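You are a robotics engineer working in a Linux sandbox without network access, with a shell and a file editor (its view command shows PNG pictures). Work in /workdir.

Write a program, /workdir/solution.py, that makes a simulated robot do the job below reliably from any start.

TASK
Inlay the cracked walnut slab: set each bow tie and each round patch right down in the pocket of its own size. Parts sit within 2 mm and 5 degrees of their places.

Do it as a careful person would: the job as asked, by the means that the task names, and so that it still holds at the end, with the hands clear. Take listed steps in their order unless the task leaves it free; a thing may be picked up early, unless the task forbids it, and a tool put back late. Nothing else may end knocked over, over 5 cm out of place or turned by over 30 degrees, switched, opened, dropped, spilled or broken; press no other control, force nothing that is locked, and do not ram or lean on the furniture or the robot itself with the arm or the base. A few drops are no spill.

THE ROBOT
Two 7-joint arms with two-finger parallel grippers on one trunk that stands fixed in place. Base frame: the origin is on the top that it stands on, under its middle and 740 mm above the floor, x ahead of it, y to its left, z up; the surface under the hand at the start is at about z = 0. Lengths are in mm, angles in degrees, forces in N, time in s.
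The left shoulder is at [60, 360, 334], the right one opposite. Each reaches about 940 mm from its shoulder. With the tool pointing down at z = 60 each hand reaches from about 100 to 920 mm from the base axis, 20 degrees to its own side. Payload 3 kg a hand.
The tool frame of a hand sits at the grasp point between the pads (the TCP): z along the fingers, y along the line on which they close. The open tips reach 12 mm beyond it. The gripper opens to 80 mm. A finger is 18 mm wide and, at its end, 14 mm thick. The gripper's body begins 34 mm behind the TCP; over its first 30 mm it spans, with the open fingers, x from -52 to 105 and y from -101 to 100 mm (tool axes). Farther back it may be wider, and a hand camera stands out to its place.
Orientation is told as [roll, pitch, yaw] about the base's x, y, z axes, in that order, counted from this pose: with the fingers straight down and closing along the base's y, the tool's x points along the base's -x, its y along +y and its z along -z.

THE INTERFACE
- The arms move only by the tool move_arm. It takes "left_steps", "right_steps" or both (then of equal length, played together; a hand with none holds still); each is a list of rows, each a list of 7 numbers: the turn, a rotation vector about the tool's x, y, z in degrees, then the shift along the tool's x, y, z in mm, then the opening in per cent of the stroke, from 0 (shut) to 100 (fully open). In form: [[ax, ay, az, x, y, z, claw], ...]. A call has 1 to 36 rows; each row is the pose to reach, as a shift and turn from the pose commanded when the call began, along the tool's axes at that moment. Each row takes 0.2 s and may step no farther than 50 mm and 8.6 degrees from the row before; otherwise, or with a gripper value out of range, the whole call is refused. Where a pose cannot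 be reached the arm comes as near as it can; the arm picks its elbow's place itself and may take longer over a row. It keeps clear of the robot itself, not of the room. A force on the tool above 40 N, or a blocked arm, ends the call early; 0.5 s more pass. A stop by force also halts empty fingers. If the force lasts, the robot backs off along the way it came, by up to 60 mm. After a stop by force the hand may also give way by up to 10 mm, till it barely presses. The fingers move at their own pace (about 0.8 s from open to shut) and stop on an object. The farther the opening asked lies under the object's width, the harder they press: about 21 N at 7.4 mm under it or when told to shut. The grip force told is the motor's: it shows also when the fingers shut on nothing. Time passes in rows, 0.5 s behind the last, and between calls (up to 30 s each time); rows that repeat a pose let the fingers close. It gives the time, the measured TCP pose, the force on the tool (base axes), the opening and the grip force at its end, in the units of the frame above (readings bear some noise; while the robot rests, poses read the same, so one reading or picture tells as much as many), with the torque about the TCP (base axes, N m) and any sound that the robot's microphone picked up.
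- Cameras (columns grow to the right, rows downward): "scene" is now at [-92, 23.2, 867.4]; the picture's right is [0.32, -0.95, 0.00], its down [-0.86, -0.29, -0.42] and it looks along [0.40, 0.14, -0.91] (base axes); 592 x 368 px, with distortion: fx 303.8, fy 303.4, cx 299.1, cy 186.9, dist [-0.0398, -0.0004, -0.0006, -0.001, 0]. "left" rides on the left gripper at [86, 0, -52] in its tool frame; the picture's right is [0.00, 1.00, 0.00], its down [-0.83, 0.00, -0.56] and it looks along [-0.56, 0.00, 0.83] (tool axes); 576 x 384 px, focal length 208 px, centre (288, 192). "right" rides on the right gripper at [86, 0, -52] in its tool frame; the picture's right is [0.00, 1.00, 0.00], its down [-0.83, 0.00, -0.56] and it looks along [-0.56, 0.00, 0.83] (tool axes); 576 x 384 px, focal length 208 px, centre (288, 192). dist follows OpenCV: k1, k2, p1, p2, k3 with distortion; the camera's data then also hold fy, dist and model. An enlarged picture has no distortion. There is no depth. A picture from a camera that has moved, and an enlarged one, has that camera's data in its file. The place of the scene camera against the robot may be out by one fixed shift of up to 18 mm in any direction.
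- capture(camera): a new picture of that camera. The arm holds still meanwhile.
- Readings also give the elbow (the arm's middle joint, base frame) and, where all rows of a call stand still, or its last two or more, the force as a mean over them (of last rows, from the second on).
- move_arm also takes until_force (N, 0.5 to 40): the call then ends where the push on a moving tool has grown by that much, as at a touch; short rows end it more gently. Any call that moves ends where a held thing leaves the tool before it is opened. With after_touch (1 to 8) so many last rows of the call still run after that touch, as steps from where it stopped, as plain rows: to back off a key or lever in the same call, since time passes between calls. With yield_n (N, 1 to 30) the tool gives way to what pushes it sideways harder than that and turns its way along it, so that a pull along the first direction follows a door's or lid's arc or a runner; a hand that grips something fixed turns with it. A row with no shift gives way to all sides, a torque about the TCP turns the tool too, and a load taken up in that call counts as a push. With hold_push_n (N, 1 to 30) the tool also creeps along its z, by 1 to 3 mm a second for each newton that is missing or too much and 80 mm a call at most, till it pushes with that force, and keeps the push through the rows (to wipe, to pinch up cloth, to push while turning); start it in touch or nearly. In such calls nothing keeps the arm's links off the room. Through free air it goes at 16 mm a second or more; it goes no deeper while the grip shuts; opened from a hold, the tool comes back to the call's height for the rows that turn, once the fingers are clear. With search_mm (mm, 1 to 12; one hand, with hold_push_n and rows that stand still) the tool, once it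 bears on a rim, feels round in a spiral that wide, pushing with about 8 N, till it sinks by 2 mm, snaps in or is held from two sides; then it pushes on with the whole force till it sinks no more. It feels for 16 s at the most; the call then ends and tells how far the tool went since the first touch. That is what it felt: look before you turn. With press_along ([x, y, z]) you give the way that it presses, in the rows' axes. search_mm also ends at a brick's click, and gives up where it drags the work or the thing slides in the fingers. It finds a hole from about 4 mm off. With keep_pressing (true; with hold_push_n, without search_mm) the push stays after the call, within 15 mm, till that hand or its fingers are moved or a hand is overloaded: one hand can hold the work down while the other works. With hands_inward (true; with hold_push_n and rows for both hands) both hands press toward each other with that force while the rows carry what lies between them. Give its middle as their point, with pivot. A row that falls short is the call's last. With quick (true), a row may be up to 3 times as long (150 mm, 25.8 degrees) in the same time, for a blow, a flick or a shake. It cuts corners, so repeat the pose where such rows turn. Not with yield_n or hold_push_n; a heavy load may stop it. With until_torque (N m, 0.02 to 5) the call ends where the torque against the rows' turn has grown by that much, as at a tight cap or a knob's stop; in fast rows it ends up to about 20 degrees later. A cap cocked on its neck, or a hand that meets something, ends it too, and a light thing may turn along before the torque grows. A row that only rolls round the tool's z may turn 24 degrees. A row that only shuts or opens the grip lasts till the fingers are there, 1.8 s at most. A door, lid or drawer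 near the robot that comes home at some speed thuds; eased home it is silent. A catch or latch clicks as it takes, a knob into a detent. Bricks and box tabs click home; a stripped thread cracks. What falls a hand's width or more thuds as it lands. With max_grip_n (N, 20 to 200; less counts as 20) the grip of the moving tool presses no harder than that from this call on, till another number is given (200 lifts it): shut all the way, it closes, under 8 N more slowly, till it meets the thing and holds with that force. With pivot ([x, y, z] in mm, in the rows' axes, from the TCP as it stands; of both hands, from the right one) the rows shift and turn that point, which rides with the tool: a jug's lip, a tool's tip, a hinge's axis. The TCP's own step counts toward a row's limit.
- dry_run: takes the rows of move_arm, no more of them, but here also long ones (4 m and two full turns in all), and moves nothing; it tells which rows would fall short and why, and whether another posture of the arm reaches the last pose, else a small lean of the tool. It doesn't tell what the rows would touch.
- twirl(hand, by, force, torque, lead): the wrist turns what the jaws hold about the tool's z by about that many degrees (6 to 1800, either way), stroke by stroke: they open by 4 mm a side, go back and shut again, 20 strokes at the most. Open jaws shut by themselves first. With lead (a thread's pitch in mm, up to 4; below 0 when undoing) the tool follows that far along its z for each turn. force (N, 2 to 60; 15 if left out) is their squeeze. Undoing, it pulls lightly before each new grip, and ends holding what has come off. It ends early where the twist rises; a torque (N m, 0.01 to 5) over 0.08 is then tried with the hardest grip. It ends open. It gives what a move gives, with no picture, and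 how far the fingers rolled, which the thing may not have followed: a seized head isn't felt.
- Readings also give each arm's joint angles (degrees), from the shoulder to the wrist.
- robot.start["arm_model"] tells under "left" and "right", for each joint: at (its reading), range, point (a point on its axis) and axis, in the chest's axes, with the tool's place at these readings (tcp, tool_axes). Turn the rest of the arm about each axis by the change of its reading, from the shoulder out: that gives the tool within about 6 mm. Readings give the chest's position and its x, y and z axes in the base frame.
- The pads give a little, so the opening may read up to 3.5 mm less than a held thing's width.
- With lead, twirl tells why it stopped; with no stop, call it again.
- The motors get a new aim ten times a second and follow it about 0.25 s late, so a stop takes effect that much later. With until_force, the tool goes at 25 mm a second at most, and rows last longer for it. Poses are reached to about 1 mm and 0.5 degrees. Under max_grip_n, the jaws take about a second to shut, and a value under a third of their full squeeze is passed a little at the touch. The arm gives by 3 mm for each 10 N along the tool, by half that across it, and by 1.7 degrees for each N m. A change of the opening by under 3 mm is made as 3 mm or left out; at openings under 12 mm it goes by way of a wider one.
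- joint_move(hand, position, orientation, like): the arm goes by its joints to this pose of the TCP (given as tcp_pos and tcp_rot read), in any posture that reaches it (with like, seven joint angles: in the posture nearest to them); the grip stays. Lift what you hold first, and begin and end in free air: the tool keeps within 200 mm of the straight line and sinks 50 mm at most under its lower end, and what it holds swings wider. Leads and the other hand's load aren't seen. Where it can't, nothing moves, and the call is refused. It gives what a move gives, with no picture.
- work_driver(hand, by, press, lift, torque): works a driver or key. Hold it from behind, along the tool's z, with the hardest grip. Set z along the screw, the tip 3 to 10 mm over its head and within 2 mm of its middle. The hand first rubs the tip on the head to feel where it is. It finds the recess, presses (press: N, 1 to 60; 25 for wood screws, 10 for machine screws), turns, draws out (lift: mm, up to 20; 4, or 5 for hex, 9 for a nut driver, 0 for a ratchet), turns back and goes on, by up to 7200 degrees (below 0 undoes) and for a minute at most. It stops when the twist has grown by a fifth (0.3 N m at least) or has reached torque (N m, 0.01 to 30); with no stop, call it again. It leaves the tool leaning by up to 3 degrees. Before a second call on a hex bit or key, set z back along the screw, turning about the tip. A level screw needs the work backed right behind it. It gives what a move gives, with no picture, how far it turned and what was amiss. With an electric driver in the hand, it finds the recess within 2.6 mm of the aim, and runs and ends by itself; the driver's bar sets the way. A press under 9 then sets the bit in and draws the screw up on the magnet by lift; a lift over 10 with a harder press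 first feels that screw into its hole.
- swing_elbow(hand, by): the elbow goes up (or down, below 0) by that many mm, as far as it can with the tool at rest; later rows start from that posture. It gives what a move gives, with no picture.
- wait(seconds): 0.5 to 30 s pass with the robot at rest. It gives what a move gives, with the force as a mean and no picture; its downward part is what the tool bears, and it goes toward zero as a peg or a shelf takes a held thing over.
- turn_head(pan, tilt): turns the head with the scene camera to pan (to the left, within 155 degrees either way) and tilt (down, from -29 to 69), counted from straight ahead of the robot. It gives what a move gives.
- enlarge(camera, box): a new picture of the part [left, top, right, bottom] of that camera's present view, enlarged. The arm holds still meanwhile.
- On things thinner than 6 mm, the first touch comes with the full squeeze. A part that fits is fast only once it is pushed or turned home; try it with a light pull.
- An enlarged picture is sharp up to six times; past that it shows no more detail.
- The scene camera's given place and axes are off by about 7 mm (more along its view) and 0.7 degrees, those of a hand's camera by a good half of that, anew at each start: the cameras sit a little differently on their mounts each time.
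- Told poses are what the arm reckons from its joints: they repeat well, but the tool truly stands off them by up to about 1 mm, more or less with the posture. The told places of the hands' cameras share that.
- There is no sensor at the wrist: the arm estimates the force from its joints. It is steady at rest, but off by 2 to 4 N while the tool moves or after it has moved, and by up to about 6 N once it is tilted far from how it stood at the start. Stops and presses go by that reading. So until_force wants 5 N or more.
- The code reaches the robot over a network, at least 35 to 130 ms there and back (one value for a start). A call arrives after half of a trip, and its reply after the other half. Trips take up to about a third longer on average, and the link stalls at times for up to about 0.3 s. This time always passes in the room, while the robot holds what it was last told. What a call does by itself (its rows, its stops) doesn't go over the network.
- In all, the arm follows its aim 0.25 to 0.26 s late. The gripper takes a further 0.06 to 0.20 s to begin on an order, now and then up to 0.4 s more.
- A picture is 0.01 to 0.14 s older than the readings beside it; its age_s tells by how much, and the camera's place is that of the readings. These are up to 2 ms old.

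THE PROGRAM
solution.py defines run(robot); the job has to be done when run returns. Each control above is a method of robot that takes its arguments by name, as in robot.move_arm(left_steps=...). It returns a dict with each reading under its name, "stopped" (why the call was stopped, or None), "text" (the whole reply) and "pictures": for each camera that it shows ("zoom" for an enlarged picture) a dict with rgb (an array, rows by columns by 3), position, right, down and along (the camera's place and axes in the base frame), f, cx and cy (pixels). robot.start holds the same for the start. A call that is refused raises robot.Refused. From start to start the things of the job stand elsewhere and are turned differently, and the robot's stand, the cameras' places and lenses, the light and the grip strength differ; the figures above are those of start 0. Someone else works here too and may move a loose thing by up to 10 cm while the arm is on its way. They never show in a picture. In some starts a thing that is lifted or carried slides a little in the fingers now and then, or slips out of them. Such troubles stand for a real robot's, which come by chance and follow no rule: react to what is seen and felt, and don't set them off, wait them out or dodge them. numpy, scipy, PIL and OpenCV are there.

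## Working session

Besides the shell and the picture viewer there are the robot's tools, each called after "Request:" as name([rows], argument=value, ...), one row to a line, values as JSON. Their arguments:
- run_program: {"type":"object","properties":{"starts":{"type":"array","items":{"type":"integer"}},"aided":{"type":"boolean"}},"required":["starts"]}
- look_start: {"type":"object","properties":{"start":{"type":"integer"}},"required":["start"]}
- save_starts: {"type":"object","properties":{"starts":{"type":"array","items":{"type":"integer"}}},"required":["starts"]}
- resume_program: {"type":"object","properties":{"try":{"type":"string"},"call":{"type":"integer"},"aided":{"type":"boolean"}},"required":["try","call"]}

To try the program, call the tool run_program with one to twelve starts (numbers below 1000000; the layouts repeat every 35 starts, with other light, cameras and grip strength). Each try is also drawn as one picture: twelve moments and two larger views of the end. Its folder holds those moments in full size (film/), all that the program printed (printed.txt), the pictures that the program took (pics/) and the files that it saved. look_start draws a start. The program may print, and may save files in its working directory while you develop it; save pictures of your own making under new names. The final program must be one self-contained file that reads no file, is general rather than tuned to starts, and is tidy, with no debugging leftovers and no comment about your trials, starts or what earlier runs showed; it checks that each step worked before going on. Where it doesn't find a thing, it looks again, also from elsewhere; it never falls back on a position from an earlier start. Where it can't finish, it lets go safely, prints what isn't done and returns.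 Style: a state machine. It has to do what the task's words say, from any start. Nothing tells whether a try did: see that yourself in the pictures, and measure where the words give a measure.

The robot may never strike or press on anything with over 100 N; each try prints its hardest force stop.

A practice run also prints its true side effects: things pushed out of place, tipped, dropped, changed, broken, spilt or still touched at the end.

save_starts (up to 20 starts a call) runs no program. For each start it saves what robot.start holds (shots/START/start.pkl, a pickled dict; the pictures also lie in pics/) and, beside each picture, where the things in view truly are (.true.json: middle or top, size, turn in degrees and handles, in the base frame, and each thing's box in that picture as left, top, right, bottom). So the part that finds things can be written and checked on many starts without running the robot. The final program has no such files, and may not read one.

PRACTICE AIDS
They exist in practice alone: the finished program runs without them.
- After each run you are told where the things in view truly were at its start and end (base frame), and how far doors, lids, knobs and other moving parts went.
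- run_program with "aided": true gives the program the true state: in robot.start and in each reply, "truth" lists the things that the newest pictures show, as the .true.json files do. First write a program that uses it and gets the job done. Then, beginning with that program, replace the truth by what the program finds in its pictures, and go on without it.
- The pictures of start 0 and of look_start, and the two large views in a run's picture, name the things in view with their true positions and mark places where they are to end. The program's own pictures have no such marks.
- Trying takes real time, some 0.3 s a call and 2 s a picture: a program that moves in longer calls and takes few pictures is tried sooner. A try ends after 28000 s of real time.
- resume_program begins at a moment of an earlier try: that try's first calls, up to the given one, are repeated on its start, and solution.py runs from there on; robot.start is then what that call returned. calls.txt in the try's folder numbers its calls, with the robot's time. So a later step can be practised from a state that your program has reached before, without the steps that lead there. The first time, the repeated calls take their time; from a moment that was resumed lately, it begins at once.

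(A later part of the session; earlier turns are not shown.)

```bash
cd /workdir && cat src/c_kin.py src/d_arm.py src/e_find.py
```

```text
# ------------------------------------------------------------------ arm geometry

def spins(axis, angles):
    """Rotation matrices about one axis by many angles (radians)."""
    k = np.cross(np.eye(3), axis)
    a = np.asarray(angles)[..., None, None]
    return np.eye(3) + np.sin(a) * k + (1 - np.cos(a)) * (k @ k)


def angle_about(axis, u, v):
    """The turn about an axis that brings u toward v (radians)."""
    return np.arctan2(np.cross(u, v) @ axis, (u * v).sum(-1) - (u @ axis) * (v @ axis))


def two_turns(first, second, u, v, branch):
    """Angles a, b about two square axes with spin(first, a) spin(second, b) u = v."""
    along_first, along_second = v @ first, u @ second
    rest = (u * u).sum(-1) - along_first ** 2 - along_second ** 2
    across = branch * np.sqrt(np.where(rest >= 0, rest, np.nan))
    middle = (along_first[..., None] * first + along_second[..., None] * second
              + across[..., None] * np.cross(first, second))
    return angle_about(first, middle, v), angle_about(second, u, middle)


def rotate(matrices, v):
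    return (matrices @ v[..., None])[..., 0]


POST = np.array([[0, 0, 15, 50], [0, 0, 60, 42], [35, 0, 95, 32], [-25, 0, 95, 32],
                 [-80, 0, 100, 35]] + [[17 - 0.226 * z, 0, z, 32] for z in range(130, 900, 40)])
GRIPPER = np.array([[0, y, z, 26] for y in (-78, -39, 0, 39, 78) for z in (-59, -95)]
                   + [[90, 0, -60, 22], [55, 0, -80, 14], [-38, 0, -60, 20]], float)


class Chain:
    """One arm's kinematics, and balls that cover its links."""

    def __init__(self, model, chest, tool, side):
        self.at = np.array(model["at"])
        self.low, self.high = np.array(model["range"]).T
        self.point = np.array(model["point"]) + chest
        self.axis = unit(np.array(model["axis"]))
        self.tool = tool
        self.shoulder = shoulder = self.point[0]
        elbow, wrist, flange = self.point[[3, 4, 6]]
        foot, axis, z = shoulder * [1, 1, 0], self.axis, tool[:3, 2]
        upper = unit(self.point[2] - shoulder)
        fore = axis[4] * np.sign(axis[4] @ (wrist - elbow))
        inner = -side * axis[5]
        self.base = Drum(frame(foot), np.array([102, 102, 145]))
        balls = [(0, foot + [0, 0, h], 73) for h in range(160, 300, 40)]
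        balls += [(1, shoulder + s * axis[1], 76) for s in (-78, -39, 0, 39, 78)]
        balls += [(2, shoulder + s * upper, 60) for s in (80, 150, 220)]
        balls += [(3, elbow + s * axis[3], 60) for s in (-55, 0, 55)]
        balls += [(4, wrist - s * fore, 57) for s in (340, 280, 220)]
        balls += [(5, wrist - s * fore + t * inner, r)
                  for s, t, r in ((150, 50, 42), (80, 80, 36), (0, 70, 52))]
        balls += [(6, wrist, 46)] + [(6, flange - s * z, 46) for s in (150, 107, 65)]
        balls += [(7, flange - 30 * z, 46)]
        balls += [(7, apply(tool, b[:3]), b[3]) for b in GRIPPER]
        self.link, self.centre, self.radius = (np.array(c) for c in zip(*balls))

    def carried(self, q):
        """How far each link has come from the model's posture, as rotations and shifts."""
        change = np.radians(np.atleast_2d(q) - self.at)
        rot, shift = [np.tile(np.eye(3), (len(change), 1, 1))], [np.zeros((len(change), 3))]
        for j in range(7):
            own = spins(self.axis[j], change[:, j])
            shift.append(shift[-1] + rotate(rot[-1], self.point[j] - own @ self.point[j]))
            rot.append(rot[-1] @ own)
        return np.stack(rot, 1), np.stack(shift, 1)

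    def place(self, q):
        """The balls' centres and the tool's pose in each posture."""
        rot, shift = self.carried(q)
        centres = rotate(rot[:, self.link], self.centre) + shift[:, self.link]
        tools = np.tile(np.eye(4), (len(rot), 1, 1))
        tools[:, :3, :3], tools[:, :3, 3] = rot[:, 7], shift[:, 7]
        return centres, tools @ self.tool

    def postures(self, pose, spare=2.5):
        """A fine sample of the postures that reach a pose, with room in every joint."""
        a, shoulder, elbow, wrist = self.axis, self.shoulder, self.point[3], self.point[4]
        last = np.radians(np.arange(self.low[6], self.high[6], 2.0) - self.at[6])
        last = np.tile(last, 4)
        wrist_way = np.repeat([1, 1, -1, -1], len(last) // 4)
        shoulder_way = np.repeat([1, -1, 1, -1], len(last) // 4)
        goal = pose @ inv(self.tool)
        undo = spins(a[6], -last)
        whole = goal[:3, :3] @ undo
        reach = apply(goal, undo @ (wrist - self.point[6]) + self.point[6]) - shoulder
        u, v = wrist - elbow, shoulder - elbow
        with np.errstate(invalid="ignore"):
            cosine = (u @ u + v @ v - (reach ** 2).sum(1)) / (2 * np.sqrt((u @ u) * (v @ v)))
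            inside = angle_about(a[3], u, v)
            bend = inside - np.sign(inside) * np.arccos(cosine)
        bent = spins(a[3], bend)
        back = bent.transpose(0, 2, 1) @ v - u
        q5, q6 = two_turns(a[4], a[5], -rotate(whole.transpose(0, 2, 1), reach), back, wrist_way)
        first = whole @ (bent @ spins(a[4], q5) @ spins(a[5], q6)).transpose(0, 2, 1)
        q1, q2 = two_turns(a[0], a[1], np.tile(a[2], (len(last), 1)), first @ a[2], shoulder_way)
        rest = (spins(a[0], q1) @ spins(a[1], q2)).transpose(0, 2, 1) @ first
        q3 = angle_about(a[2], np.tile(a[1], (len(last), 1)), rest @ a[1])
        q = self.at + np.degrees(np.stack([q1, q2, q3, bend, q5, q6, last], 1))
        middle = (self.low + self.high) / 2
        q = middle + wrap(q[np.isfinite(q).all(1)] - middle)
        return q[((q > self.low + spare) & (q < self.high - spare)).all(1)]

    def effort(self, q):
        """How far postures are from the easy one, with the elbow up and no joint near its end."""
        spare = np.minimum(q - self.low, self.high - q)
        return (np.abs(q[:, 2]) + 0.4 * np.abs(q[:, 4]) + 4 * np.maximum(15 - spare, 0).sum(1)
                + 3 * np.maximum(55 - q[:, 3], 0))

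    def own_gap(self, centres, others):
        """The least gap between the arm and itself, the head's post or other balls."""
        def gap(mine, where, radii):
            far = np.linalg.norm(centres[:, mine, None] - where[:, None], axis=-1)
            return (far - self.radius[mine, None] - radii).min((1, 2))
        trunk, upper = self.link <= 1, self.link == 2
        return np.minimum.reduce([
            gap(self.link >= 5, centres[:, trunk], self.radius[trunk]),
            gap(self.link >= 6, centres[:, upper], self.radius[upper]),
            gap(self.link >= 2, others[None, :, :3], others[:, 3])])


# ------------------------------------------------------------------ one arm and its camera

CAMERA = frame([86, 0, -52], np.array([[0, 1, 0], [-0.829, 0, -0.559], [-0.559, 0, 0.829]]).T)
STROKE = 80.0


class Arm:
    """Moves one hand, keeps its readings, and takes pictures with its camera."""

    def __init__(self, robot, name):
        self.robot, self.name, self.side = robot, name, SIDE[name]
        self.read(robot.start)
        self.chain = Chain(robot.start["arm_model"][name],
                           np.array(robot.start["chest position"]), self.pose, self.side)
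        aside = self.chain.postures(hand_pose([490, self.side * 620, 430], self.side * 30))
        self.parked = aside[self.chain.effort(aside).argmin()]
        self.opening = self.width
        self.mount = np.eye(4)  # the camera's true place against its told one
        self.cast = np.zeros(2)  # the camera's colour cast
        self.lens = robot.start["pictures"][name]

    def read(self, reply):
        def own(key):
            return np.array(reply[f"{self.name}_{key}"], float)
        self.pose = hand_pose(own("tcp_pos"), *own("tcp_rot")[::-1])
        self.joints, self.width = own("joint angles"), float(own("width"))
        self.force, self.stopped = own("contact_force"), reply.get("stopped")

    def play(self, rows, **options):
        claw = float(np.clip(100 * self.opening / STROKE, 0, 100))
        steps = [[*map(float, row), claw] for row in rows]
        self.read(self.robot.move_arm(**{f"{self.name}_steps": steps}, **options))

    def rows_to(self, goal, pace):
        change = inv(self.pose) @ goal
        row = np.r_[turn_of(change[:3, :3]), change[:3, 3]]
        count = int(max(np.linalg.norm(row[:3]) / 6, np.linalg.norm(row[3:]) / pace)) + 1
        return [row * (k + 1) / count for k in range(count)]

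    def go(self, goal, pace=25.0, **options):
        """Move the tool straight to a pose, by pace mm a row.  True if nothing stopped it."""
        while True:
            rows = self.rows_to(goal, pace)
            self.play(rows[:36], **options)
            if self.stopped or len(rows) <= 36:
                return not self.stopped

    def miss(self, goal):
        """How far the tool is off a pose, as the shift of a point 40 mm from the TCP."""
        change = inv(self.pose) @ goal
        return np.hypot(np.linalg.norm(change[:3, 3]), 0.7 * np.linalg.norm(turn_of(change[:3, :3])))

    def push(self, force, **options):
        """Press straight down with a force."""
        down = -self.pose[2, :3]
        self.play([np.zeros(6)] * 3, hold_push_n=force, press_along=down.tolist(), **options)

    def rest(self):
        self.read(self.robot.wait(seconds=0.6))

    def jaws(self, opening):
        self.opening = opening
        self.play([np.zeros(6)] * 2)

    def swing(self, posture):
        """Go to a posture by the joints.  True if it got there."""
        pose = self.chain.place(posture)[1][0]
        angles = Rotation.from_matrix(pose[:3, :3] @ FINGERS_DOWN).as_euler("xyz", degrees=True)
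        try:
            self.read(self.robot.joint_move(hand=self.name, position=pose[:3, 3].tolist(),
                                            orientation=angles.tolist(), like=posture.tolist()))
        except self.robot.Refused:
            self.stopped = None
            return False
        return not self.stopped

    def follow(self, route, stride):
        """Go through postures in hops of at most stride mm.  Gives the hop that failed, if any."""
        for goal in route:
            line = np.linspace(self.joints, goal, 9)
            length = np.linalg.norm(np.diff(self.chain.place(line)[1][:, :3, 3], axis=0), axis=1).sum()
            hops = int(max(length / stride, np.abs(goal - self.joints).max() / 60)) + 1
            for posture in np.linspace(self.joints, goal, hops + 1)[1:]:
                if not self.swing(posture) or np.abs(self.joints - posture).max() > 25:
                    return posture
        return None

    def look(self, points=None, blockers=()):
        """A view from the hand's camera, enlarged to the given points if there are any."""
        if points is None:
            picture = self.robot.capture(camera=self.name)["pictures"][self.name]
        else:
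            local = apply(inv(self.pose @ CAMERA @ self.mount), points)
            uv = (local[:, :2] / np.maximum(local[:, 2:], 10) * self.lens["f"]
                  + [self.lens["cx"], self.lens["cy"]])
            size = np.array(self.lens["rgb"].shape[1::-1])
            low, high = uv.min(0).clip(0, size), uv.max(0).clip(0, size)
            span = size * np.clip(((high - low) / size).max(), 1 / 6, 1)
            low = ((low + high - span) / 2).clip(0, size - span)
            box = [int(round(v)) for v in (*low, *(low + span))]
            picture = self.robot.enlarge(camera=self.name, box=box)["pictures"]["zoom"]
        return View(picture, self.mount, self.cast, [*hand_boxes(self.pose, self.width), *blockers])


# ------------------------------------------------------------------ finding things

@dataclass(eq=False)
class Part:
    kind: tuple
    pose: np.ndarray
    examined: bool = False  # its pose comes from several views, and need not be level

    @property
    def box(self):
        return Box(self.pose, half_size(self.kind))


@dataclass(eq=False)
class Stray:
    """What may be a part, but not one that lies flat on the bench."""
    form: str
    place: np.ndarray
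    size: float = np.inf  # of its area that can't be the slab's own wood


@dataclass(eq=False)
class Pocket:
    kind: tuple
    pose: np.ndarray  # at the middle of its rim
    filled: bool = False
    failures: int = 0

    @property
    def seat(self):
        return moved(self.pose, [0, 0, THICK / 2 - POCKET_DEPTH])


def leaflet_boxes(pose):
    """Boxes that cover a folded leaflet standing at a pose, with room to spare."""
    length, depth, height = LEAFLET_SIZE
    return [Box(pose @ frame([0, 0, (k + 0.5) * height / 5]),
                np.array([length / 2, depth / 2 * (1 - k / 5), height / 10]) + 8) for k in range(5)]


def top_view(views, mask_of, points):
    """A mask over a grid of points, as all the views that show a point agree on it."""
    plan = np.full(points.shape[:2], np.inf)
    for view in views:
        plan = np.where(visible(view, points), np.minimum(plan, view.sample(mask_of(view), points)), plan)
    return np.where(np.isfinite(plan), plan, 0)


def find_slab(views):
    """The box of the slab, or None."""
    low = np.array([50, -650])
    plan = np.uint8(top_view(views, View.walnut, grid(low, [700, 650], SLAB_TOP)) > 0.5)
    plan = cv2.morphologyEx(plan, cv2.MORPH_CLOSE, np.ones((9, 9)))
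    plan = cv2.morphologyEx(plan, cv2.MORPH_OPEN, np.ones((35, 35)))
    for outline in cv2.findContours(plan, cv2.RETR_EXTERNAL, cv2.CHAIN_APPROX_SIMPLE)[0]:
        middle, size, yaw = cv2.minAreaRect(outline)
        if np.abs(np.sort(size)[::-1] - SLAB_SIZE).max() < 45:
            pose = upright([*(low + middle), SLAB_TOP / 2], yaw + 90 * (size[0] < size[1]))
            return Box(pose, np.array([*SLAB_SIZE, SLAB_TOP]) / 2)
    return None


def find_leaflet(view, slab):
    """The pose of the leaflet, from the line where its paper meets the bench, or None."""
    x, y = slab.pose[:2, 3]
    points = grid([x + SLAB_SIZE[1] / 2, y - 480], [x + WORK_AREA[0], y + 480], 0)
    paper = cv2.morphologyEx(np.uint8(top_view([view], View.paper, points) > 0.5),
                             cv2.MORPH_OPEN, np.ones((7, 3)))
    rows = np.flatnonzero(paper.any(1))
    front = points[rows, paper[rows].argmax(1)]
    foot, best = front[:0], 0
    for yaw in np.arange(-35, 35, 0.5):
        depth = front @ turn([0, 0, yaw])[:, 0]
        near = np.abs(depth[::8, None] - depth) < 2.5
        if near.sum(1).max(initial=0) > len(foot):
            foot, best = front[near[near.sum(1).argmax()]], yaw
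    if len(foot) < 0.7 * LEAFLET_SIZE[0]:
        return None
    axes = turn([0, 0, best])
    ends = np.percentile(foot @ axes[:, 1], [0.5, 99.5])
    if abs(ends[1] - ends[0] - LEAFLET_SIZE[0]) > 25:
        return None
    return upright(axes @ [np.mean(foot @ axes[:, 0]) + LEAFLET_SIZE[1] / 2, ends.mean(), 0], best + 90)


def fit_pocket(view, kind, guess, stretch=1e-4):
    spin = 3 if kind[0] == "tie" else 0
    return fit_shape(view, -view.light / 0.7, pocket_shape(kind), guess, [3, 3, 0.3, 0, 0, spin],
                     stretch=stretch)


def find_pockets(view, slab):
    """The empty pockets that a view shows whole."""
    outline = apply(slab.pose, corners(slab.half))
    low = np.round(outline.min(0)[:2])
    points = grid(low, outline.max(0)[:2], SLAB_TOP)
    light = np.uint8(view.sample(view.light, points) * 40)
    dark = (cv2.medianBlur(light, 81).astype(float) - light) / 40
    plan = ramp(dark, 0.2, 0.55) * visible(view, points) * (slab.distance(points - [0, 0, 20]) < -8)
    pockets = []
    for kind, place, yaw, _ in find_outlines(plan, low, KINDS, 0.5):
        fit = fit_pocket(view, kind, upright([*place, SLAB_TOP], yaw), stretch=0.04)
        if fit.seen > 0.9 and fit.agree > 0.5 and sum(p.kind == kind for p in pockets) < KIT.count(kind):
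            pockets.append(Pocket(kind, fit.pose))
    return pockets


def calibrate(views, sightings, pockets):
    """The camera's mount and the pockets' places that make several views agree.

    sightings holds the pockets found in each view.  Also gives the median misfit in mm.
    """
    pairs = []
    for view, found in zip(views, sightings):
        for seen, (i, pocket) in product(found, enumerate(pockets)):
            if seen.kind == pocket.kind and apart(seen.pose, pocket.pose) < 22:
                pairs.append((view, i, view.project(seen.pose[:3, 3])))
    start = np.array([p.pose[:3, 3] for p in pockets])

    def places(x):
        return start + np.c_[x[6:].reshape(-1, 2), np.zeros(len(start))]

    def misfit(x):
        at, mount = places(x), step(x[:6])
        return np.concatenate([(view.project(at[i], view.told @ mount) - uv) / view.pixels_per_mm(at[i])
                               for view, i, uv in pairs])
    doubt = np.r_[6, 6, 8, 0.6, 0.6, 0.6, np.full(2 * len(start), 15)] / 0.3
    x = least_squares(lambda x: np.r_[misfit(x), x / doubt], np.zeros(len(doubt)),
                      loss="soft_l1", f_scale=0.3).x
    return step(x[:6]), places(x), np.median(np.abs(misfit(x)))


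def fit_part(view, part, reach=4.0):
    """Fit a part that lies still."""
    spin = 4 if part.kind[0] == "tie" else 0
    slack = [1.5, 1.5, 1.5, 2, 2, spin / 2] if part.examined else [3, 3, 0.6, 0, 0, spin]
    return fit_shape(view, view.stuff(part.kind[0]), part_shape(part.kind), part.pose, slack, reach,
                     stretch=0.004)


def find_parts(view, low, high, slab):
    """The parts that lie flat on the bench in an area."""
    foot, top = grid(low, high, 3), grid(low, high, THICK - 3)
    shown = visible(view, top) & (slab.distance(top) > -12)
    parts = []
    for form in FORMS:
        mask, kinds = view.stuff(form), [k for k in KINDS if k[0] == form]
        plan = np.minimum(view.sample(mask, foot), view.sample(mask, top)) * shown
        for kind, place, yaw, _ in find_outlines(plan, low, kinds, 0.5):
            guess = upright([*place, THICK / 2], yaw)
            fits = {k: fit_part(view, Part(k, guess)) for k in kinds if abs(k[1] - kind[1]) <= 12}
            kind, fit = max(fits.items(), key=lambda item: item[1].agree)
            if fit.seen > 0.6 and fit.agree > 0.6:
                parts.append(Part(kind, fit.pose))
    return parts


def covered(view, parts, margin):
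    """The pixels that show one of these parts, grown by a margin in mm."""
    image = np.zeros(view.light.shape, np.uint8)
    for part in parts:
        if view.pixels_per_mm(part.pose[:3, 3]) < view.f / 60:
            for piece in layers(part.kind, [(z * (THICK / 2 + margin), -margin) for z in (-1, 1)]):
                uv = view.project(apply(part.pose, piece))
                cv2.fillConvexPoly(image, cv2.convexHull(np.int32(np.round(uv))), 1)
    return image


def find_strays(view, low, high, slab, known):
    """Where an area shows the wood of a part that is none of the known ones."""
    points = grid(low, high, THICK / 2)
    points[..., 2] += SLAB_TOP * (slab.distance(points) < 0)
    free = visible(view, points) & (view.sample(covered(view, known, 4), points) == 0)
    unlike_slab = 1 - view.sample(view.walnut(), points)
    strays = []
    for form in FORMS:
        plan = np.uint8((view.sample(view.stuff(form), points) > 0.6) & free)
        plan = cv2.morphologyEx(plan, cv2.MORPH_OPEN, np.ones((7, 7)))
        count, labels = cv2.connectedComponents(plan)
        for blob in (labels == label for label in range(1, count)):
            weight = unlike_slab[blob] + (1 if form == "round" else 0.02)
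            if 170 < blob.sum() < 12000:
                strays.append(Stray(form, np.average(points[blob], 0, weight), weight.sum()))
    return strays


def settled(kind, pose):
    """A part's pose, with the axes that its symmetry leaves free pointing upward."""
    axes = pose[:3, :3]
    if kind[0] == "round" and tilt_of(pose) > 3:
        axes = axes @ turn([0, 0, np.degrees(np.arctan2(axes[2, 1], axes[2, 0]))])
    flips = [np.diag(f) for f in ((1, 1, 1), (1, -1, -1), (-1, 1, -1), (-1, -1, 1))]
    axes = max((axes @ flip for flip in flips), key=lambda a: a[2, 2] + np.abs(a[2]) @ a[2] * 4)
    return frame(pose[:3, 3], axes)


def lying(kind, pose, floor=0.0):
    """The part as it lies on a floor, on the face that is lowest in a pose."""
    axes = settled(kind, pose)[:3, :3]
    up = axes[2].argmax()
    axes = Rotation.align_vectors([UP], [axes[:, up]])[0].as_matrix() @ axes
    return Part(kind, frame([*pose[:2, 3], floor + half_size(kind)[up]], axes),
                examined=bool(floor or up != 2))


class Shadows:
    """What several views show of one wood near a place, cast onto a level grid."""

    def __init__(self, views, form, place, floor, known):
        self.floor, self.middle = floor, np.r_[place[:2], floor + THICK / 2]
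        points = grid(np.round(place[:2]) - 110, np.round(place[:2]) + 110, self.middle[2])
        self.low, self.eyes = points[0, 0, :2], [view.pose[:3, 3] for view in views]
        self.shown = np.array([visible(view, points)
                               & (view.sample(covered(view, known, 1.5), points) == 0)
                               for view in views])
        self.wood = self.shown & [view.sample(view.stuff(form), points) > 0.5 for view in views]
        self.worth = np.float32(2.5 * self.wood - 1.5 * self.shown)[:, ::2, ::2].copy()

    def cast(self, kind, pose):
        """The outline that each view would show of a part."""
        images = np.zeros(self.wood.shape, np.uint8)
        for piece in layers_coarse(kind):
            points = np.maximum(apply(pose, piece), [-np.inf, -np.inf, self.floor])
            for image, eye in zip(images, self.eyes):
                rays = points - eye
                flat = eye[:2] + rays[:, :2] * (self.middle[2] - eye[2]) / rays[:, 2:] - self.low
                cv2.fillConvexPoly(image, cv2.convexHull(np.int32(flat * 16)), 1, shift=4)
        return images

    def slide(self, kind, axes, foot):
        """The best level shift of a part with its lowest point at a height: (score, pose)."""
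        depth = -min((piece @ axes[2]).min() for piece in layers_coarse(kind))
        pose = frame([*self.middle[:2], foot + depth], axes)
        outlines = np.float32(self.cast(kind, pose)[:, 40:-40:2, 40:-40:2])
        score = sum(cv2.matchTemplate(*pair, cv2.TM_CCORR) for pair in zip(self.worth, outlines))
        row, column = np.unravel_index(score.argmax(), score.shape)
        return score.max(), moved(pose, [2 * column - 40, 2 * row - 40, 0])

    def misfit(self, kind, pose):
        """The share by which a part's outlines and the wood in and close round them differ."""
        outlines = self.cast(kind, pose)
        near = np.array([cv2.dilate(outline, np.ones((11, 11))) for outline in outlines])
        both = np.count_nonzero(outlines & self.wood)
        either = np.count_nonzero(outlines & self.shown | near & self.wood)
        sunk = (self.floor - POCKET_DEPTH * (self.floor > 0)
                - min(apply(pose, piece)[:, 2].min() for piece in layers_coarse(kind)))
        return 1 - both / (either + 100) + 0.01 * max(sunk, 0)

    def polish(self, kind, pose, level=False):
        """The pose near a given one that fits best; with level, without a change of tilt."""
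        def changed(x):
            return frame(pose[:3, 3] + x[:3], turn(x[3:]) @ pose[:3, :3])
        sizes = [2, 2, 0, 0, 0, 5] if level else [3, 3, 3, 10, 10, 10]
        options = {"initial_simplex": np.vstack([np.zeros(6), np.diag(sizes)]),
                   "xatol": 0.3, "fatol": 0.002}
        return changed(minimize(lambda x: self.misfit(kind, changed(x)), np.zeros(6),
                                method="Nelder-Mead", options=options).x)

    def best(self, kind):
        """The part of a kind that fits best, however it lies: (misfit, part)."""
        turns = product(range(0, 180, 15), (0, -15, 15, -35, 35, -60, 60, 90),
                        (0, 90, 30, -30) if kind[0] == "tie" else (0,))
        turns = Rotation.from_euler("ZYX", list(turns), degrees=True).as_matrix()
        feet = self.floor + np.array([-6, 0, 9] if self.floor else [0])
        tries = sorted((self.slide(kind, *way) for way in product(turns, feet)), key=lambda t: -t[0])
        poses = [self.polish(kind, pose) for _, pose in tries[:8]]
        free = self.polish(kind, min(poses, key=lambda pose: self.misfit(kind, pose)))
        found = [(self.misfit(kind, free) + 0.025, Part(kind, settled(kind, free), examined=True))]
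        for part in (lying(kind, pose, self.floor) for pose in poses):
            part.pose = self.polish(kind, part.pose, level=True)
            found.append((self.misfit(kind, part.pose), part))
        return min(found, key=lambda f: f[0])


def find_any_pose(views, kinds, place, slab, known):
    """The part near a place, however it lies, whose outline best matches several views; or None."""
    outside = slab.distance([*place[:2], SLAB_TOP / 2])
    floors = [0.0] * int(outside > -19) + [SLAB_TOP] * int(outside < 25)
    shadows = [Shadows(views, kinds[0][0], place, floor, known) for floor in floors]
    misfit, part = min((s.best(kind) for s, kind in product(shadows, kinds)), key=lambda f: f[0])
    return part if misfit < 0.28 else None
```

```bash
cd /workdir && cat src/f_room.py; cat dev/log.py; cat dev/sum.sh dev/show.sh
```

```text
# ------------------------------------------------------------------ the room, and ways through it

TALL = 300.0       # nothing on the benches stands higher
BERTH = 8.0        # kept free round the arm and a carried part
TIP = 12.0         # from the TCP to the fingertips
STAND_OFF = 42.0   # from a grasp to where the hand looks at the part


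def back(pose, distance):
    return pose @ frame([0, 0, -distance])


def facing(target, distance, yaw, pitch):
    """The tool's pose in which its camera looks at a target from a distance."""
    tool = hand_pose([0, 0, 0], yaw, pitch)
    camera = tool @ CAMERA
    return moved(tool, np.array(target) - distance * camera[:3, 2] - camera[:3, 3])


def ball_gap(points, balls):
    """How far each point lies outside some balls (x, y, z, radius)."""
    return (np.linalg.norm(points[..., None, :] - balls[:, :3], axis=-1) - balls[:, 3]).min(-1)


def hand_balls(opening, load=None):
    """Balls (x, y, z, radius, in the tool's frame) that cover the fingers and a held box."""
    w = opening / 2
    finger = [[x, w + y, TIP, 0] for x in (-9, 0, 9) for y in (0, 14)]
    finger += [[0, w + 7, 4, 8], [0, w + 9, -8, 10], [0, w + 19, -23, 14]]
    balls = np.vstack([finger, np.array(finger) * [1, -1, 1, 1]])
    if load is None:
        return balls
    points = np.vstack([corners(load.half * [share, 1, 1]) for share in (1, 0.33)])
    return np.vstack([balls, np.c_[apply(load.pose, points), np.zeros(len(points))]])


def waist(kind):
    """How far the fingers stand apart on the middle of a part."""
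    form, size = kind
    return size if form == "round" else TIE_WAIST * size + 4


@dataclass(eq=False)
class Hold:
    """A way to grip a part."""
    cost: float
    tool: np.ndarray  # in the part's frame
    width: float      # of the part between the fingers
    up: tuple = (0, 0, 1)  # the part's direction that is to point up when it is set down

    def clears_bench(self, kind):
        """Whether the hand keeps off the bench when it sets the part down."""
        balls = np.vstack([GRIPPER, hand_balls(self.width + 12)])
        lowest = (apply(self.tool, balls[:, :3]) @ self.up - balls[:, 3]).min()
        return lowest + half_size(kind) @ np.abs(self.up) > 4.5


def hold(cost, width, aside, lift, yaw, pitch=0, roll=0):
    """A hold aside of a part's middle, with the lowest fingertip so far over the part's foot."""
    tool = hand_pose(turn([0, 0, yaw]) @ [aside, 0, 0], yaw, pitch, roll)
    lowest = apply(tool, hand_balls(width + 12)[:, :3])[:, 2].min()
    return Hold(cost, moved(tool, [0, 0, lift - lowest - THICK / 2]), width)


@lru_cache(None)
def seating_holds(kind, pitch=0):
    """The holds in which a part can be seated."""
    return [hold(6 * abs(pitch), waist(kind), 0, POCKET_DEPTH + (0.5 if pitch else 1.5), yaw, pitch)
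            for yaw in range(0, 360, 30 if kind[0] == "round" else 180)]


@lru_cache(None)
def fetching_holds(kind):
    """Leaning and off-centre holds too, good for fetching a part out of a tight place."""
    form, size = kind
    if form == "round":  # (cost, width, where the pads bear, yaw)
        grips = [(0, size, 0, yaw) for yaw in range(0, 360, 30)]
    else:
        end = TIE_END * size
        grips = [(0, waist(kind), 0, yaw) for yaw in (0, 180)]
        grips += [(30 + 10 * abs(way), size, way * (end / 2 - 4), yaw)
                  for way, yaw in product((0, -1, 1), (90, 270)) if size <= STROKE - 8]
        grips += [(60, end, way * size / 2, yaw) for way, yaw in product((-1, 1), (0, 180))]
    pitches, rolls = (0, -8, 8, -15, 15, -22, 22, -30, 30, -45, 45, -55, 55), (0, -7, 7, -13, 13)
    holds = []
    for (cost, width, spot, yaw), pitch, roll, lift in product(grips, pitches, rolls, (5, 10, 14)):
        centred = hold(cost + abs(pitch) + 6 * abs(roll) + 6 * lift, width, spot, lift, yaw, pitch, roll)
        along = turn([0, 0, yaw])[:, 0]
        edges = apply(upright([0, 0, 0], yaw), [[spot, y, THICK / 2 - 3] for y in (-width / 2, width / 2)])
        for aside in (0,) if width == waist(kind) and form == "tie" else (0, -5, 5):
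            tool = moved(centred.tool, aside * along)
            on_pad = (edges - tool[:3, 3]) @ tool[:3, :3]
            if np.abs(on_pad[:, 0]).max() < 7 and on_pad[:, 2].max() < TIP - 1:
                holds.append(Hold(centred.cost + 5 * abs(aside), tool, width))
    return sorted((h for h in holds if h.clears_bench(kind)), key=lambda h: h.cost)


def turning_holds(part):
    """Holds that lean between a tipped part's upper side and the side that is to be up next.

    Where the hand can't make the whole quarter turn, the part falls the rest of the way.
    The dearest holds turn nothing; they only get the part to where there is room.
    """
    (form, size), half = part.kind, half_size(part.kind)
    now = np.abs(part.pose[2, :2]).argmax()
    if now == 1 and size > STROKE - 8:  # too long to span, so it is stood on its end first
        ways = list(product([0], (22, 35, 45), [90]))
    else:
        ways = list(product([2], (22, 35, 45), (90, 78, 66)))
    ways += product({0, 1, 2} - {now}, (0, 22, 45), [0])
    holds = []
    for (then, lean, sweep), sign, side in product(ways, (-1, 1), (-1, 1)):
        up, goal = np.eye(3)[now], sign * np.eye(3)[then]
        axis = np.cross(up, goal)
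        y, z = side * axis, -turn(lean * axis) @ up
        rise = half[now] - 3 if form == "tie" and (sweep or now == 0) else 3
        spot = up * max(rise, 20 - half[now]) + goal * (half[then] - 6) * (sweep > 0)
        holds.append(Hold(lean + 3 * (90 - sweep), frame(spot, np.c_[np.cross(y, z), y, z]),
                          2 * half @ np.abs(y), tuple(turn(sweep * axis) @ up)))
    return [h for h in holds if h.width <= STROKE - 8 and h.clears_bench(part.kind)]


def all_holds(part):
    """Every hold in which a part can be fetched and set down again, cheapest first."""
    turning = turning_holds(part) if tilt_of(part.pose) > 30 else []
    return sorted(fetching_holds(part.kind) + turning, key=lambda h: h.cost)


def is_tipped(part):
    return tilt_of(part.pose) > 50


def squared(in_hand, kind):
    """A part's pose in the tool's frame once the shutting fingers have lined it up."""
    across = in_hand[1, :3]
    across = across * (np.abs(across) == np.abs(across).max() if kind[0] == "tie" else [1, 1, 0])
    across = in_hand[:3, :3] @ unit(across)
    axes = turn(np.degrees(np.cross(across, [0, 1, 0]))) @ in_hand[:3, :3]
    return frame(in_hand[:3, 3] * [1, 0, 1], axes)


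def cheapest(ways):
    return min(filter(None, ways), key=lambda way: way.cost, default=None)


@dataclass(eq=False)
class Reach:
    """How an arm gets to a working pose: in a straight line from a posture near it."""
    arm: Arm
    pose: np.ndarray
    start: np.ndarray
    posture: np.ndarray
    cost: float
    hold: Hold = None
    opening: float = STROKE
    part: Part = None


class Room:
    """What stands on the bench, and where the arms can go."""

    def __init__(self, arms):
        self.arms = arms
        self.bases = [arm.chain.base for arm in arms]
        self.slab = None
        self.leaflet = None
        self.pockets = []
        self.parts = []   # the loose ones
        self.strays = []
        self.failed = []  # Reaches that didn't work
        self.barred = []  # (arm, posture) that the robot wouldn't go to

    def other(self, arm):
        return next(a for a in self.arms if a is not arm)

    def large_things(self):
        """The slab, the leaflet, and all that hasn't been looked at, as boxes."""
        def block(x0, x1, y0, y1, top):
            low, high = np.array([x0, y0, -500.0]), np.array([x1, y1, top])
            return Box(frame((low + high) / 2), (high - low) / 2)
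        if self.slab is None:
            return [block(-2000, 2000, -2000, 2000, TALL)]
        x, y = self.slab.pose[:2, 3]
        far, side = x + WORK_AREA[0], WORK_AREA[1]
        return [self.slab, block(-2000, 2000, -2000, 2000, 0), block(far, 2000, -2000, 2000, 2000),
                block(0, 2000, y + side, 2000, TALL), block(0, 2000, -2000, y - side, TALL),
                *(self.leaflet or [block(x + SLAB_SIZE[1] / 2, 2000, -2000, 2000, TALL)])]

    def seated(self):
        return [Part(p.kind, p.seat) for p in self.pockets if p.filled]

    def small_things(self, but=None):
        return ([p.box for p in self.seated() + self.parts if p is not but]
                + [Box(frame(stray.place), np.full(3, 35)) for stray in self.strays])

    def robot_balls(self, arm, as_it_stands=False):
        """Balls round the head's post and the other arm, parked or as it stands."""
        other = self.other(arm)
        centres = other.chain.place(other.joints if as_it_stands else other.parked)[0][0]
        return np.vstack([POST, np.c_[centres, other.chain.radius + 15 * (other.chain.link > 1)]])

    def arm_gap(self, arm, postures, as_it_stands=False):
        """How much room the links have in each posture; below 0 is too little."""
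        chain = arm.chain
        centres = chain.place(postures)[0]
        gaps = [chain.own_gap(centres, self.robot_balls(arm, as_it_stands))]
        for boxes, links, berth in ((self.bases, chain.link >= 5, 0),
                                    (self.large_things(), chain.link >= 3, BERTH - 4 * (chain.link == 7)),
                                    (self.small_things(), chain.link == 7, 3)):
            reach = (chain.radius + berth)[links]
            gaps += [(b.distance(centres[:, links]) - reach).min(1) for b in boxes]
        gaps += [3 * (np.abs(np.atleast_2d(postures) - q).max(1) - 7) for a, q in self.barred if a is arm]
        return np.min(gaps, 0)

    def hand_gap(self, arm, tools, balls, but=None):
        """How far the fingers and their load stay from all else, at each pose of the tool."""
        tools = np.reshape(tools, (-1, 4, 4))
        centres = rotate(tools[:, None, :3, :3], balls[:, :3]) + tools[:, None, :3, 3]
        own = np.c_[arm.chain.centre, arm.chain.radius][arm.chain.link == 0]
        gaps = [b.distance(centres) for b in self.bases + self.large_things() + self.small_things(but)]
        gaps.append(ball_gap(centres, np.vstack([own, self.robot_balls(arm)])))
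        return (np.min(gaps, 0) - balls[:, 3]).min(1)

    def posture(self, arm, poses, near=None):
        """The easiest clear posture at the first pose that leads on through the others.

        With near, the one most like that posture.  Gives the posture and its cost.
        """
        chain, cost = [], 0
        for pose in poses:
            q = arm.chain.postures(pose)
            if not len(q):
                return None, np.inf
            if chain:
                change = np.abs(chain[-1][:, None] - q).max(-1)
                q = q[change.argmin(1)]
                cost = np.where(change.min(1) < 20, cost, np.inf)
            chain.append(q)
            cost = np.maximum(cost, arm.chain.effort(q))
        rank = cost if near is None else 0.1 * cost + np.abs(chain[0] - near).sum(1)
        order = np.argsort(rank)[:np.isfinite(rank).sum()]
        for batch in filter(len, (order[:20], order[20:])):
            gap = np.min([self.arm_gap(arm, q[batch]) for q in chain], 0)
            if (gap > 0).any():
                tight = np.where(gap > 0, 3 * np.maximum(15 - gap, 0), np.inf)
                best = np.argmin(rank[batch] + tight)
                return chain[0][batch[best]], cost[batch[best]] + tight[best]
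        return None, np.inf

    def reach(self, arm, pose, start, extra, *grip):
        """The Reach from a start pose to a working pose, or None."""
        alike = sum(way.arm is arm and apart(way.pose, pose) < 12
                    and np.linalg.norm(turn_of(way.pose[:3, :3].T @ pose[:3, :3])) < 12
                    for way in self.failed)
        q, cost = self.posture(arm, [start, between(start, pose, 0.5), pose])
        if q is None or alike > 2:
            return None
        return Reach(arm, pose, start, q, cost + extra + 80 * alike, *grip)

    def route(self, arm, goal, balls):
        """Postures that lead clear of everything from the arm's present one to a goal."""
        def slack(q):
            return np.minimum(self.arm_gap(arm, q, as_it_stands=True),
                              self.hand_gap(arm, arm.chain.place(q)[1], balls) - BERTH)

        def clear(a, b):
            q = np.linspace(a, b, int(np.abs(b - a).max() / 1.5) + 2)
            gaps = slack(q)
            return (gaps >= np.minimum(np.linspace(gaps[0], gaps[-1], len(q)), 0) - 1).all()
        nodes = [arm.joints, goal]
        if slack(goal)[0] < -BERTH:
            return None
        if clear(*nodes):
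            return [goal]
        shifts = [[0, 0, z] for z in (30, 80, 180, 330)]
        shifts += [turn([0, 0, bearing]) @ [120, 0, 50] for bearing in range(0, 360, 60)]
        for q, shift in product(nodes[:2], shifts):
            nodes.append(self.posture(arm, [moved(arm.chain.place(q)[1][0], shift)], near=q)[0])
        for bearing in range(-60, 91, 30):
            for radius, z in ((400, 120), (400, 400), (560, 120)):
                place = arm.chain.shoulder * [1, 1, 0] + turn([0, 0, arm.side * bearing]) @ [radius, 0, z]
                nodes.append(self.posture(arm, [hand_pose(place, arm.side * bearing)])[0])
        nodes = np.array([q for q in nodes if q is not None])
        nodes = nodes[(slack(nodes) > 0) | (np.arange(len(nodes)) < 2)]
        places = arm.chain.place(nodes)[1][:, :3, 3]
        length = (np.abs(nodes[:, None] - nodes).max(-1) + 10
                  + 0.3 * np.linalg.norm(places[:, None] - places, axis=-1))
        checked = set()
        while True:
            came_from = dijkstra(length, indices=1, return_predecessors=True)[1]
            path = [0]
            while came_from[path[-1]] >= 0:
                path.append(came_from[path[-1]])
            if path[-1] != 1:
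                return None
            for a, b in zip(path, path[1:]):
                if (a, b) not in checked and not clear(nodes[a], nodes[b]):
                    length[a, b] = length[b, a] = 0
                    break
                checked.add((a, b))
            else:
                return list(nodes[path[1:]])

    def lookouts(self, place, distance):
        """Reaches from which a hand's camera sees a place; dearer if something is in the way."""
        found = []
        for arm, yaw, pitch in product(self.arms, range(0, 360, 45), (0, 30)):
            pose = facing(place, distance, yaw, pitch)
            posture, cost = self.posture(arm, [pose])
            if posture is not None:
                sight = np.linspace((pose @ CAMERA)[:3, 3], place + 25 * UP, 15)
                own = np.c_[arm.chain.place(posture)[0][0], arm.chain.radius][arm.chain.link <= 5]
                gaps = [b.distance(sight) for b in self.bases + self.large_things()]
                gaps.append(ball_gap(sight, np.vstack([own, self.robot_balls(arm)])))
                found.append(Reach(arm, pose, pose, posture, cost + 10 * max(5 - np.min(gaps), 0)))
        return found

    def grasp(self, arm, part, holds, later=0.0):
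        """The best of some holds on a part that an arm can take, or None."""
        poses = part.pose @ np.array([h.tool for h in holds])
        room_for_body = np.min([self.hand_gap(arm, back(poses, d), GRIPPER, but=part)
                                for d in (0, 16, STAND_OFF)], 0) > 0
        best = None
        for option, pose in compress(zip(holds, poses), room_for_body):
            if best and best.cost < later + option.cost + 25:
                break
            line = [back(pose, d) for d in (0, 8, 16, 28, STAND_OFF)]
            for play in (16, 12, 8):
                opening = option.width + play
                gap = self.hand_gap(arm, line, hand_balls(opening), but=part).min()
                if gap > 2 and opening <= STROKE:
                    cost = later + option.cost + 3 * (16 - play + max(6 - gap, 0))
                    load = hand_balls(option.width, Box(inv(option.tool), part.box.half))
                    cost += 100 * (self.hand_gap(arm, line[1:], load, but=part).min() < 0)
                    way = self.reach(arm, pose, line[-1], cost, option, opening, part)
                    best = cheapest([best, way])
                    break
        return best

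    def insertion(self, arm, pocket, in_hand, width):
        """The best way for an arm to set a held part into a pocket, or None."""
        found = []
        for yaw in range(0, 360, 180 if pocket.kind[0] == "tie" else 30):
            pose = pocket.seat @ upright([0, 0, 0], yaw) @ inv(in_hand)
            gap = self.hand_gap(arm, moved(pose, 7 * UP), hand_balls(width + 8))[0]
            if gap > 1:
                aside = -0.85 * max(pocket.kind[1] - 30, 0) * unit(pose[:3, 0] * [1, 1, 0])
                found.append(self.reach(arm, pose, moved(pose, aside + 47 * UP), 8 * max(6 - gap, 0)))
        return cheapest(found)

    def seatings(self, pocket):
        """The ways to set a well gripped part into a pocket, each with its holds, best first."""
        found = []
        for arm, pitch in product(self.arms, (0, 15, -15) if pocket.kind[0] == "round" else (0,)):
            holds = seating_holds(pocket.kind, pitch)
            way = self.insertion(arm, pocket, inv(holds[0].tool), holds[0].width)
            if way:
                way.cost += holds[0].cost
                found.append((way, holds))
        return sorted(found, key=lambda seating: seating[0].cost)

    def free_spots(self, part, arms):
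        """Spots on the bench with room for a held part, the handiest for some arms first."""
        x, y = self.slab.pose[:2, 3]
        spots = grid([100, y - 520], [x + 260, y + 521], 0)[::20, ::20].reshape(-1, 3)
        boxes = [b for b in self.bases + self.large_things() + self.small_things(part)
                 if b.pose[2, 3] + b.half[2] > 1]
        room = np.min([b.distance(spots) for b in boxes], 0) - part.kind[1] / 2
        radii = np.array([np.linalg.norm((spots - a.chain.shoulder)[:, :2], axis=1) for a in arms])
        rank = (4 * np.maximum(np.abs(radii - 520) - 120, 0).sum(0) + 2 * np.maximum(70 - room, 0)
                + 2 * np.maximum(280 - np.linalg.norm(spots, axis=1), 0)
                + 0.5 * np.linalg.norm(spots - part.pose[:3, 3], axis=1))
        spots = spots[np.argsort(rank)][room[np.argsort(rank)] > 22]
        while len(spots):
            yield spots[0]
            spots = spots[np.linalg.norm(spots - spots[0], axis=1) > 70]

    def resting_places(self, arm, part, in_hand, grip, taker, holds):
        """Reaches that put a held part where the taker can grip it in one of some holds."""
        righted = Rotation.align_vectors([UP], [grip.up])[0].as_matrix()
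        height, fingers = part.box.half @ np.abs(grip.up), hand_balls(grip.width + 16)
        found = []
        for spot in islice(self.free_spots(part, (arm, taker)), 30):
            for yaw in range(0, 360, 45):
                rest = frame(spot + height * UP, turn([0, 0, yaw]) @ righted)
                pose, laid = rest @ inv(in_hand), lying(part.kind, rest)
                if self.hand_gap(arm, moved(pose, 8 * UP), fingers, but=part)[0] < 6:
                    continue
                down = self.reach(arm, pose, moved(pose, 55 * UP), 0)
                up = down and self.grasp(taker, laid, all_holds(laid) if is_tipped(laid) else holds)
                if up:
                    down.cost += up.cost + 0.3 * np.abs(down.posture - arm.joints).max()
                    found.append(down)
            if sum(way.cost < 150 for way in found) > 2 or len(found) > 12:
                break
        return sorted(found, key=lambda way: way.cost)



# ---- dev only: logging wrapper
import pickle as _pk, time as _tm
_PICS=[]; _VERB=[1]
class _Rob:
    def __init__(s,r): s._r=r; s.start=r.start; s.Refused=r.Refused; s.last=dict(r.start); s.n=0; s.truth=r.start.get('truth')
    def __getattr__(s,name):
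        f=getattr(s._r,name)
        def call(**kw):
            s.n+=1
            try: r=f(**kw)
            except s.Refused as e:
                print(f'#{s.n} {name} REFUSED {e}'); raise
            s.last.update({k:v for k,v in r.items() if k!='pictures'})
            if r.get('truth') and r.get('pictures'): s.truth=r['truth']
            if name in('capture','enlarge'):
                h=kw['camera']; p=dict(r['pictures']['zoom' if name=='enlarge' else h]); p['cam']=h; p['tag']=f'#{s.n}'; p['truth']=r.get('truth')
                p['read']={k:v for k,v in s.last.items() if k.startswith(h+'_')}; _PICS.append(p)
                if _VERB[0]: print(f'#{s.n} {name} {h} pic{len(_PICS)-1}')
            elif name!='dry_run':
                extra=[l for l in r['text'].split('\n') if l and not l.startswith(('left_','right_','chest','head','time_s','left joints','right joints'))]
                h=kw.get('hand') or ('left' if 'left_steps' in kw else 'right')
                o={k:v for k,v in kw.items() if k not in('left_steps','right_steps','hand','position','orientation','like')}
                if _VERB[0]: print(f"#{s.n} t{r['time_s']} {name[:5]} {h[0]} {o or ''}",r[h+'_tcp_pos'],r[h+'_tcp_rot'],'F',r[h+'_contact_force'],'w',r[h+'_width'],'q',[round(v) for v in r[h+'_joint angles']],[e[:110] for e in extra] or r['stopped'] or '')
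            return r
        return call
_run=run
def _wrap(name):
    f=getattr(Job,name)
    def g(self):
        t=_tm.process_time(); print(f'== {name.upper()}',self.pocket.kind if self.pocket else '')
        try: r=f(self)
        except Exception:
            import traceback; print('TRACE',traceback.format_exc()); raise
        R=self.room; P=lambda T:np.r_[T[:3,3],yaw_of(T)].round(1).tolist()
        if name=='find_slab' and R.slab: print('  slab',P(R.slab.pose),'cast',[a.cast.round(2) for a in self.arms])
        if name in('map_pockets','calibrate'): print('  pockets',[(p.kind[1],P(p.pose)) for p in R.pockets],'slab',P(R.slab.pose),[np.r_[a.mount[:3,3],turn_of(a.mount[:3,:3])].round(2).tolist() for a in self.arms])
        if name in('survey','recover','examine','check_slab'): print('  strays',[(s.form,s.place.round().tolist(),round(min(s.size,9999))) for s in R.strays],'leaflet',R.leaflet and P(R.leaflet[0].pose)); print('  parts',len(R.parts),sorted([(p.kind[1],P(p.pose)+([round(tilt_of(p.pose))] if p.examined else [])) for p in R.parts])[::-1])
        if name=='choose' and r is State.APPROACH: print('  way',self.arm.name,P(self.way.pose),'tilt',round(tilt_of(self.way.pose)),'cost',round(self.way.cost),'w',round(self.way.hold.width,1),round(self.way.opening,1),'taker',self.taker and self.taker[0].name)
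        if name in('pick','aim') and self.in_hand is not None: print('  inhand',self.in_hand[:3,3].round(1),self.in_hand[:3,2].round(3))
        if name=='aim' and r is State.INSERT: print('  pocket',P(self.pocket.pose),'goal',P(self.goal))
        if _tm.process_time()-t>3: print('  cpu',round(_tm.process_time()-t,1))
        _STATE.append((name,len(_PICS),_cp(self)))
        return r
    setattr(Job,name,g)
_STATE=[]
def _cp(j): return dict(mount={a.name:a.mount for a in j.arms},cast={a.name:a.cast for a in j.arms},slab=j.room.slab and j.room.slab.pose,leaflet=j.room.leaflet and j.room.leaflet[0].pose,pockets=[(p.kind,p.pose,p.filled) for p in j.room.pockets],parts=[(p.kind,p.pose) for p in j.room.parts],in_hand=j.in_hand)
for _s in State: _wrap(_s.name.lower())
_fs=fit_shape
def fit_shape(*a,**k):
    f=_fs(*a,**k); c=_sys._getframe(1).f_code.co_name; c2=_sys._getframe(2).f_code.co_name
    if c=='measure_in_hand' or c2 in('aim','approach'): print(f'  fit {c}',f.pose[:3,3].round(1),round(yaw_of(f.pose),1),'seen',round(f.seen,2),'agree',round(f.agree,2),'scale',round(f.scale,3))
    return f
_cal=calibrate
def calibrate(v,s,p):
    r=_cal(v,s,p); print('  calib',[len(x) for x in s],'misfit',round(r[2],3),np.r_[r[0][:3,3],turn_of(r[0][:3,:3])].round(2)); return r
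import sys as _sys; _sys.stdout=open("log.txt","w",buffering=1)
def run(robot):
    try: _run(_Rob(robot))
    finally: _pk.dump(_PICS,open('pics.pkl','wb')); _pk.dump(_STATE,open('state.pkl','wb'))
#!/bin/bash
for d in "$@"; do echo "--- $d"; grep -nE "^[0-9]+ mm|REFUSED|TRACE|Stopped|Not seated|All parts|== (EXAMINE|CHECK|SURVEY|INSPECT|SET_DOWN)|not in sight|don't agree|above 40|blocked|thud|out of reach" $d/log.txt | sed -E 's/joint_move REFUSED (.{25}).*/REF \1/; s/== //; s/ \(.(tie|round).*//' | cut -c1-150 | tr '\n' '|'; echo; done
#!/bin/bash
# show.sh run from to
sed -n "$2,$3p" runs/$1/log.txt | sed -E "s/'press_along': \[[^]]*\]//; s/np\.float64//g; s/\{'until_force': ([0-9]+)\}/uf\1/; s/the force on the tool changed by as much as was asked.*/touch/; s/\((left|right) hand\)//" | sed -E "s/'stops so far[^']*',? ?//" | cut -c1-${4:-230}
```

```bash
cd /workdir && ls -d runs/018_* && ls runs/018_*30*/ && tail -15 runs/018_*30*/log.txt | cut -c1-200; cat runs/018_*30*/printed.txt | tail -20 | cut -c1-300
```

```text
runs/018_start11
runs/018_start13
runs/018_start15
runs/018_start19
runs/018_start23
runs/018_start29
runs/018_start3
runs/018_start30
calls.txt
film
film.png
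log.txt
pics
pics.pkl
printed.txt
solution.py
state.pkl
#624 t862.1 move_ r  [393.8, -84.3, 55.6] [-0.1, -15.4, 29.9] F [0.1, -2.1, -0.5] w 28.2 q [52, 19, -11, 156, -2, -10, 13] 
#625 t863.3 move_ r  [393.1, -84.4, 76.9] [0.3, -15.1, 29.8] F [0.4, -1.8, -1.2] w 28.2 q [52, 14, -12, 158, -2, -6, 13] 
== PRESS ('round', 20)
#626 t864.6 move_ r  [393.3, -84.4, 76.9] [0.3, -15.1, 29.8] F [0.5, -2.0, -1.3] w 0.0 q [52, 14, -12, 158, -2, -6, 13] 
#627 t866.4 move_ r {'until_force': 8} [396.4, -82.8, 64.8] [0.3, -15.1, 29.8] F [-1.0, -1.3, -0.8] w 0.0 q [50, 17, -10, 156, -2, -8, 13] ['stopped in row 6 (right hand): the force on the tool change
#628 t867.6 move_ r {'hold_push_n': 18, 'press_along': [0.26050450864264835, -0.00505517977550915, 0.965459396419285]} [396.5, -82.7, 64.6] [0.1, -15.0, 29.9] F [-4.2, -2.6, 16.6] w 0.0 q [51, 17, -10
#629 t868.5 move_ r  [396.2, -83.6, 89.3] [0.0, -14.9, 29.9] F [-0.4, -0.9, -2.2] w 0.0 q [55, 12, -15, 158, -1, -4, 12] 
== CHOOSE ('round', 20)
== INSPECT ('round', 20)
#630 t870.4 joint r  [409.3, -125.7, 189.3] [2.2, 3.8, 12.4] F [-0.8, 1.1, -2.4] w 0.0 q [40, -7, -7, 150, 4, 40, 17] 
#631 t872.1 joint r  [350.0, -189.4, 334.6] [0.1, 22.0, 0.0] F [0.1, 1.2, -0.2] w 0.0 q [28, -25, -3, 142, 8, 83, 23] 
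#632 t873.9 move_ r  [350.0, -189.5, 334.5] [0.1, 22.1, 0.0] F [0.1, 1.2, -0.4] w 80.1 q [28, -25, -3, 141, 8, 83, 23] 
#633 capture right pic96
== FINISH ('round', 20)
All parts are seated.
```

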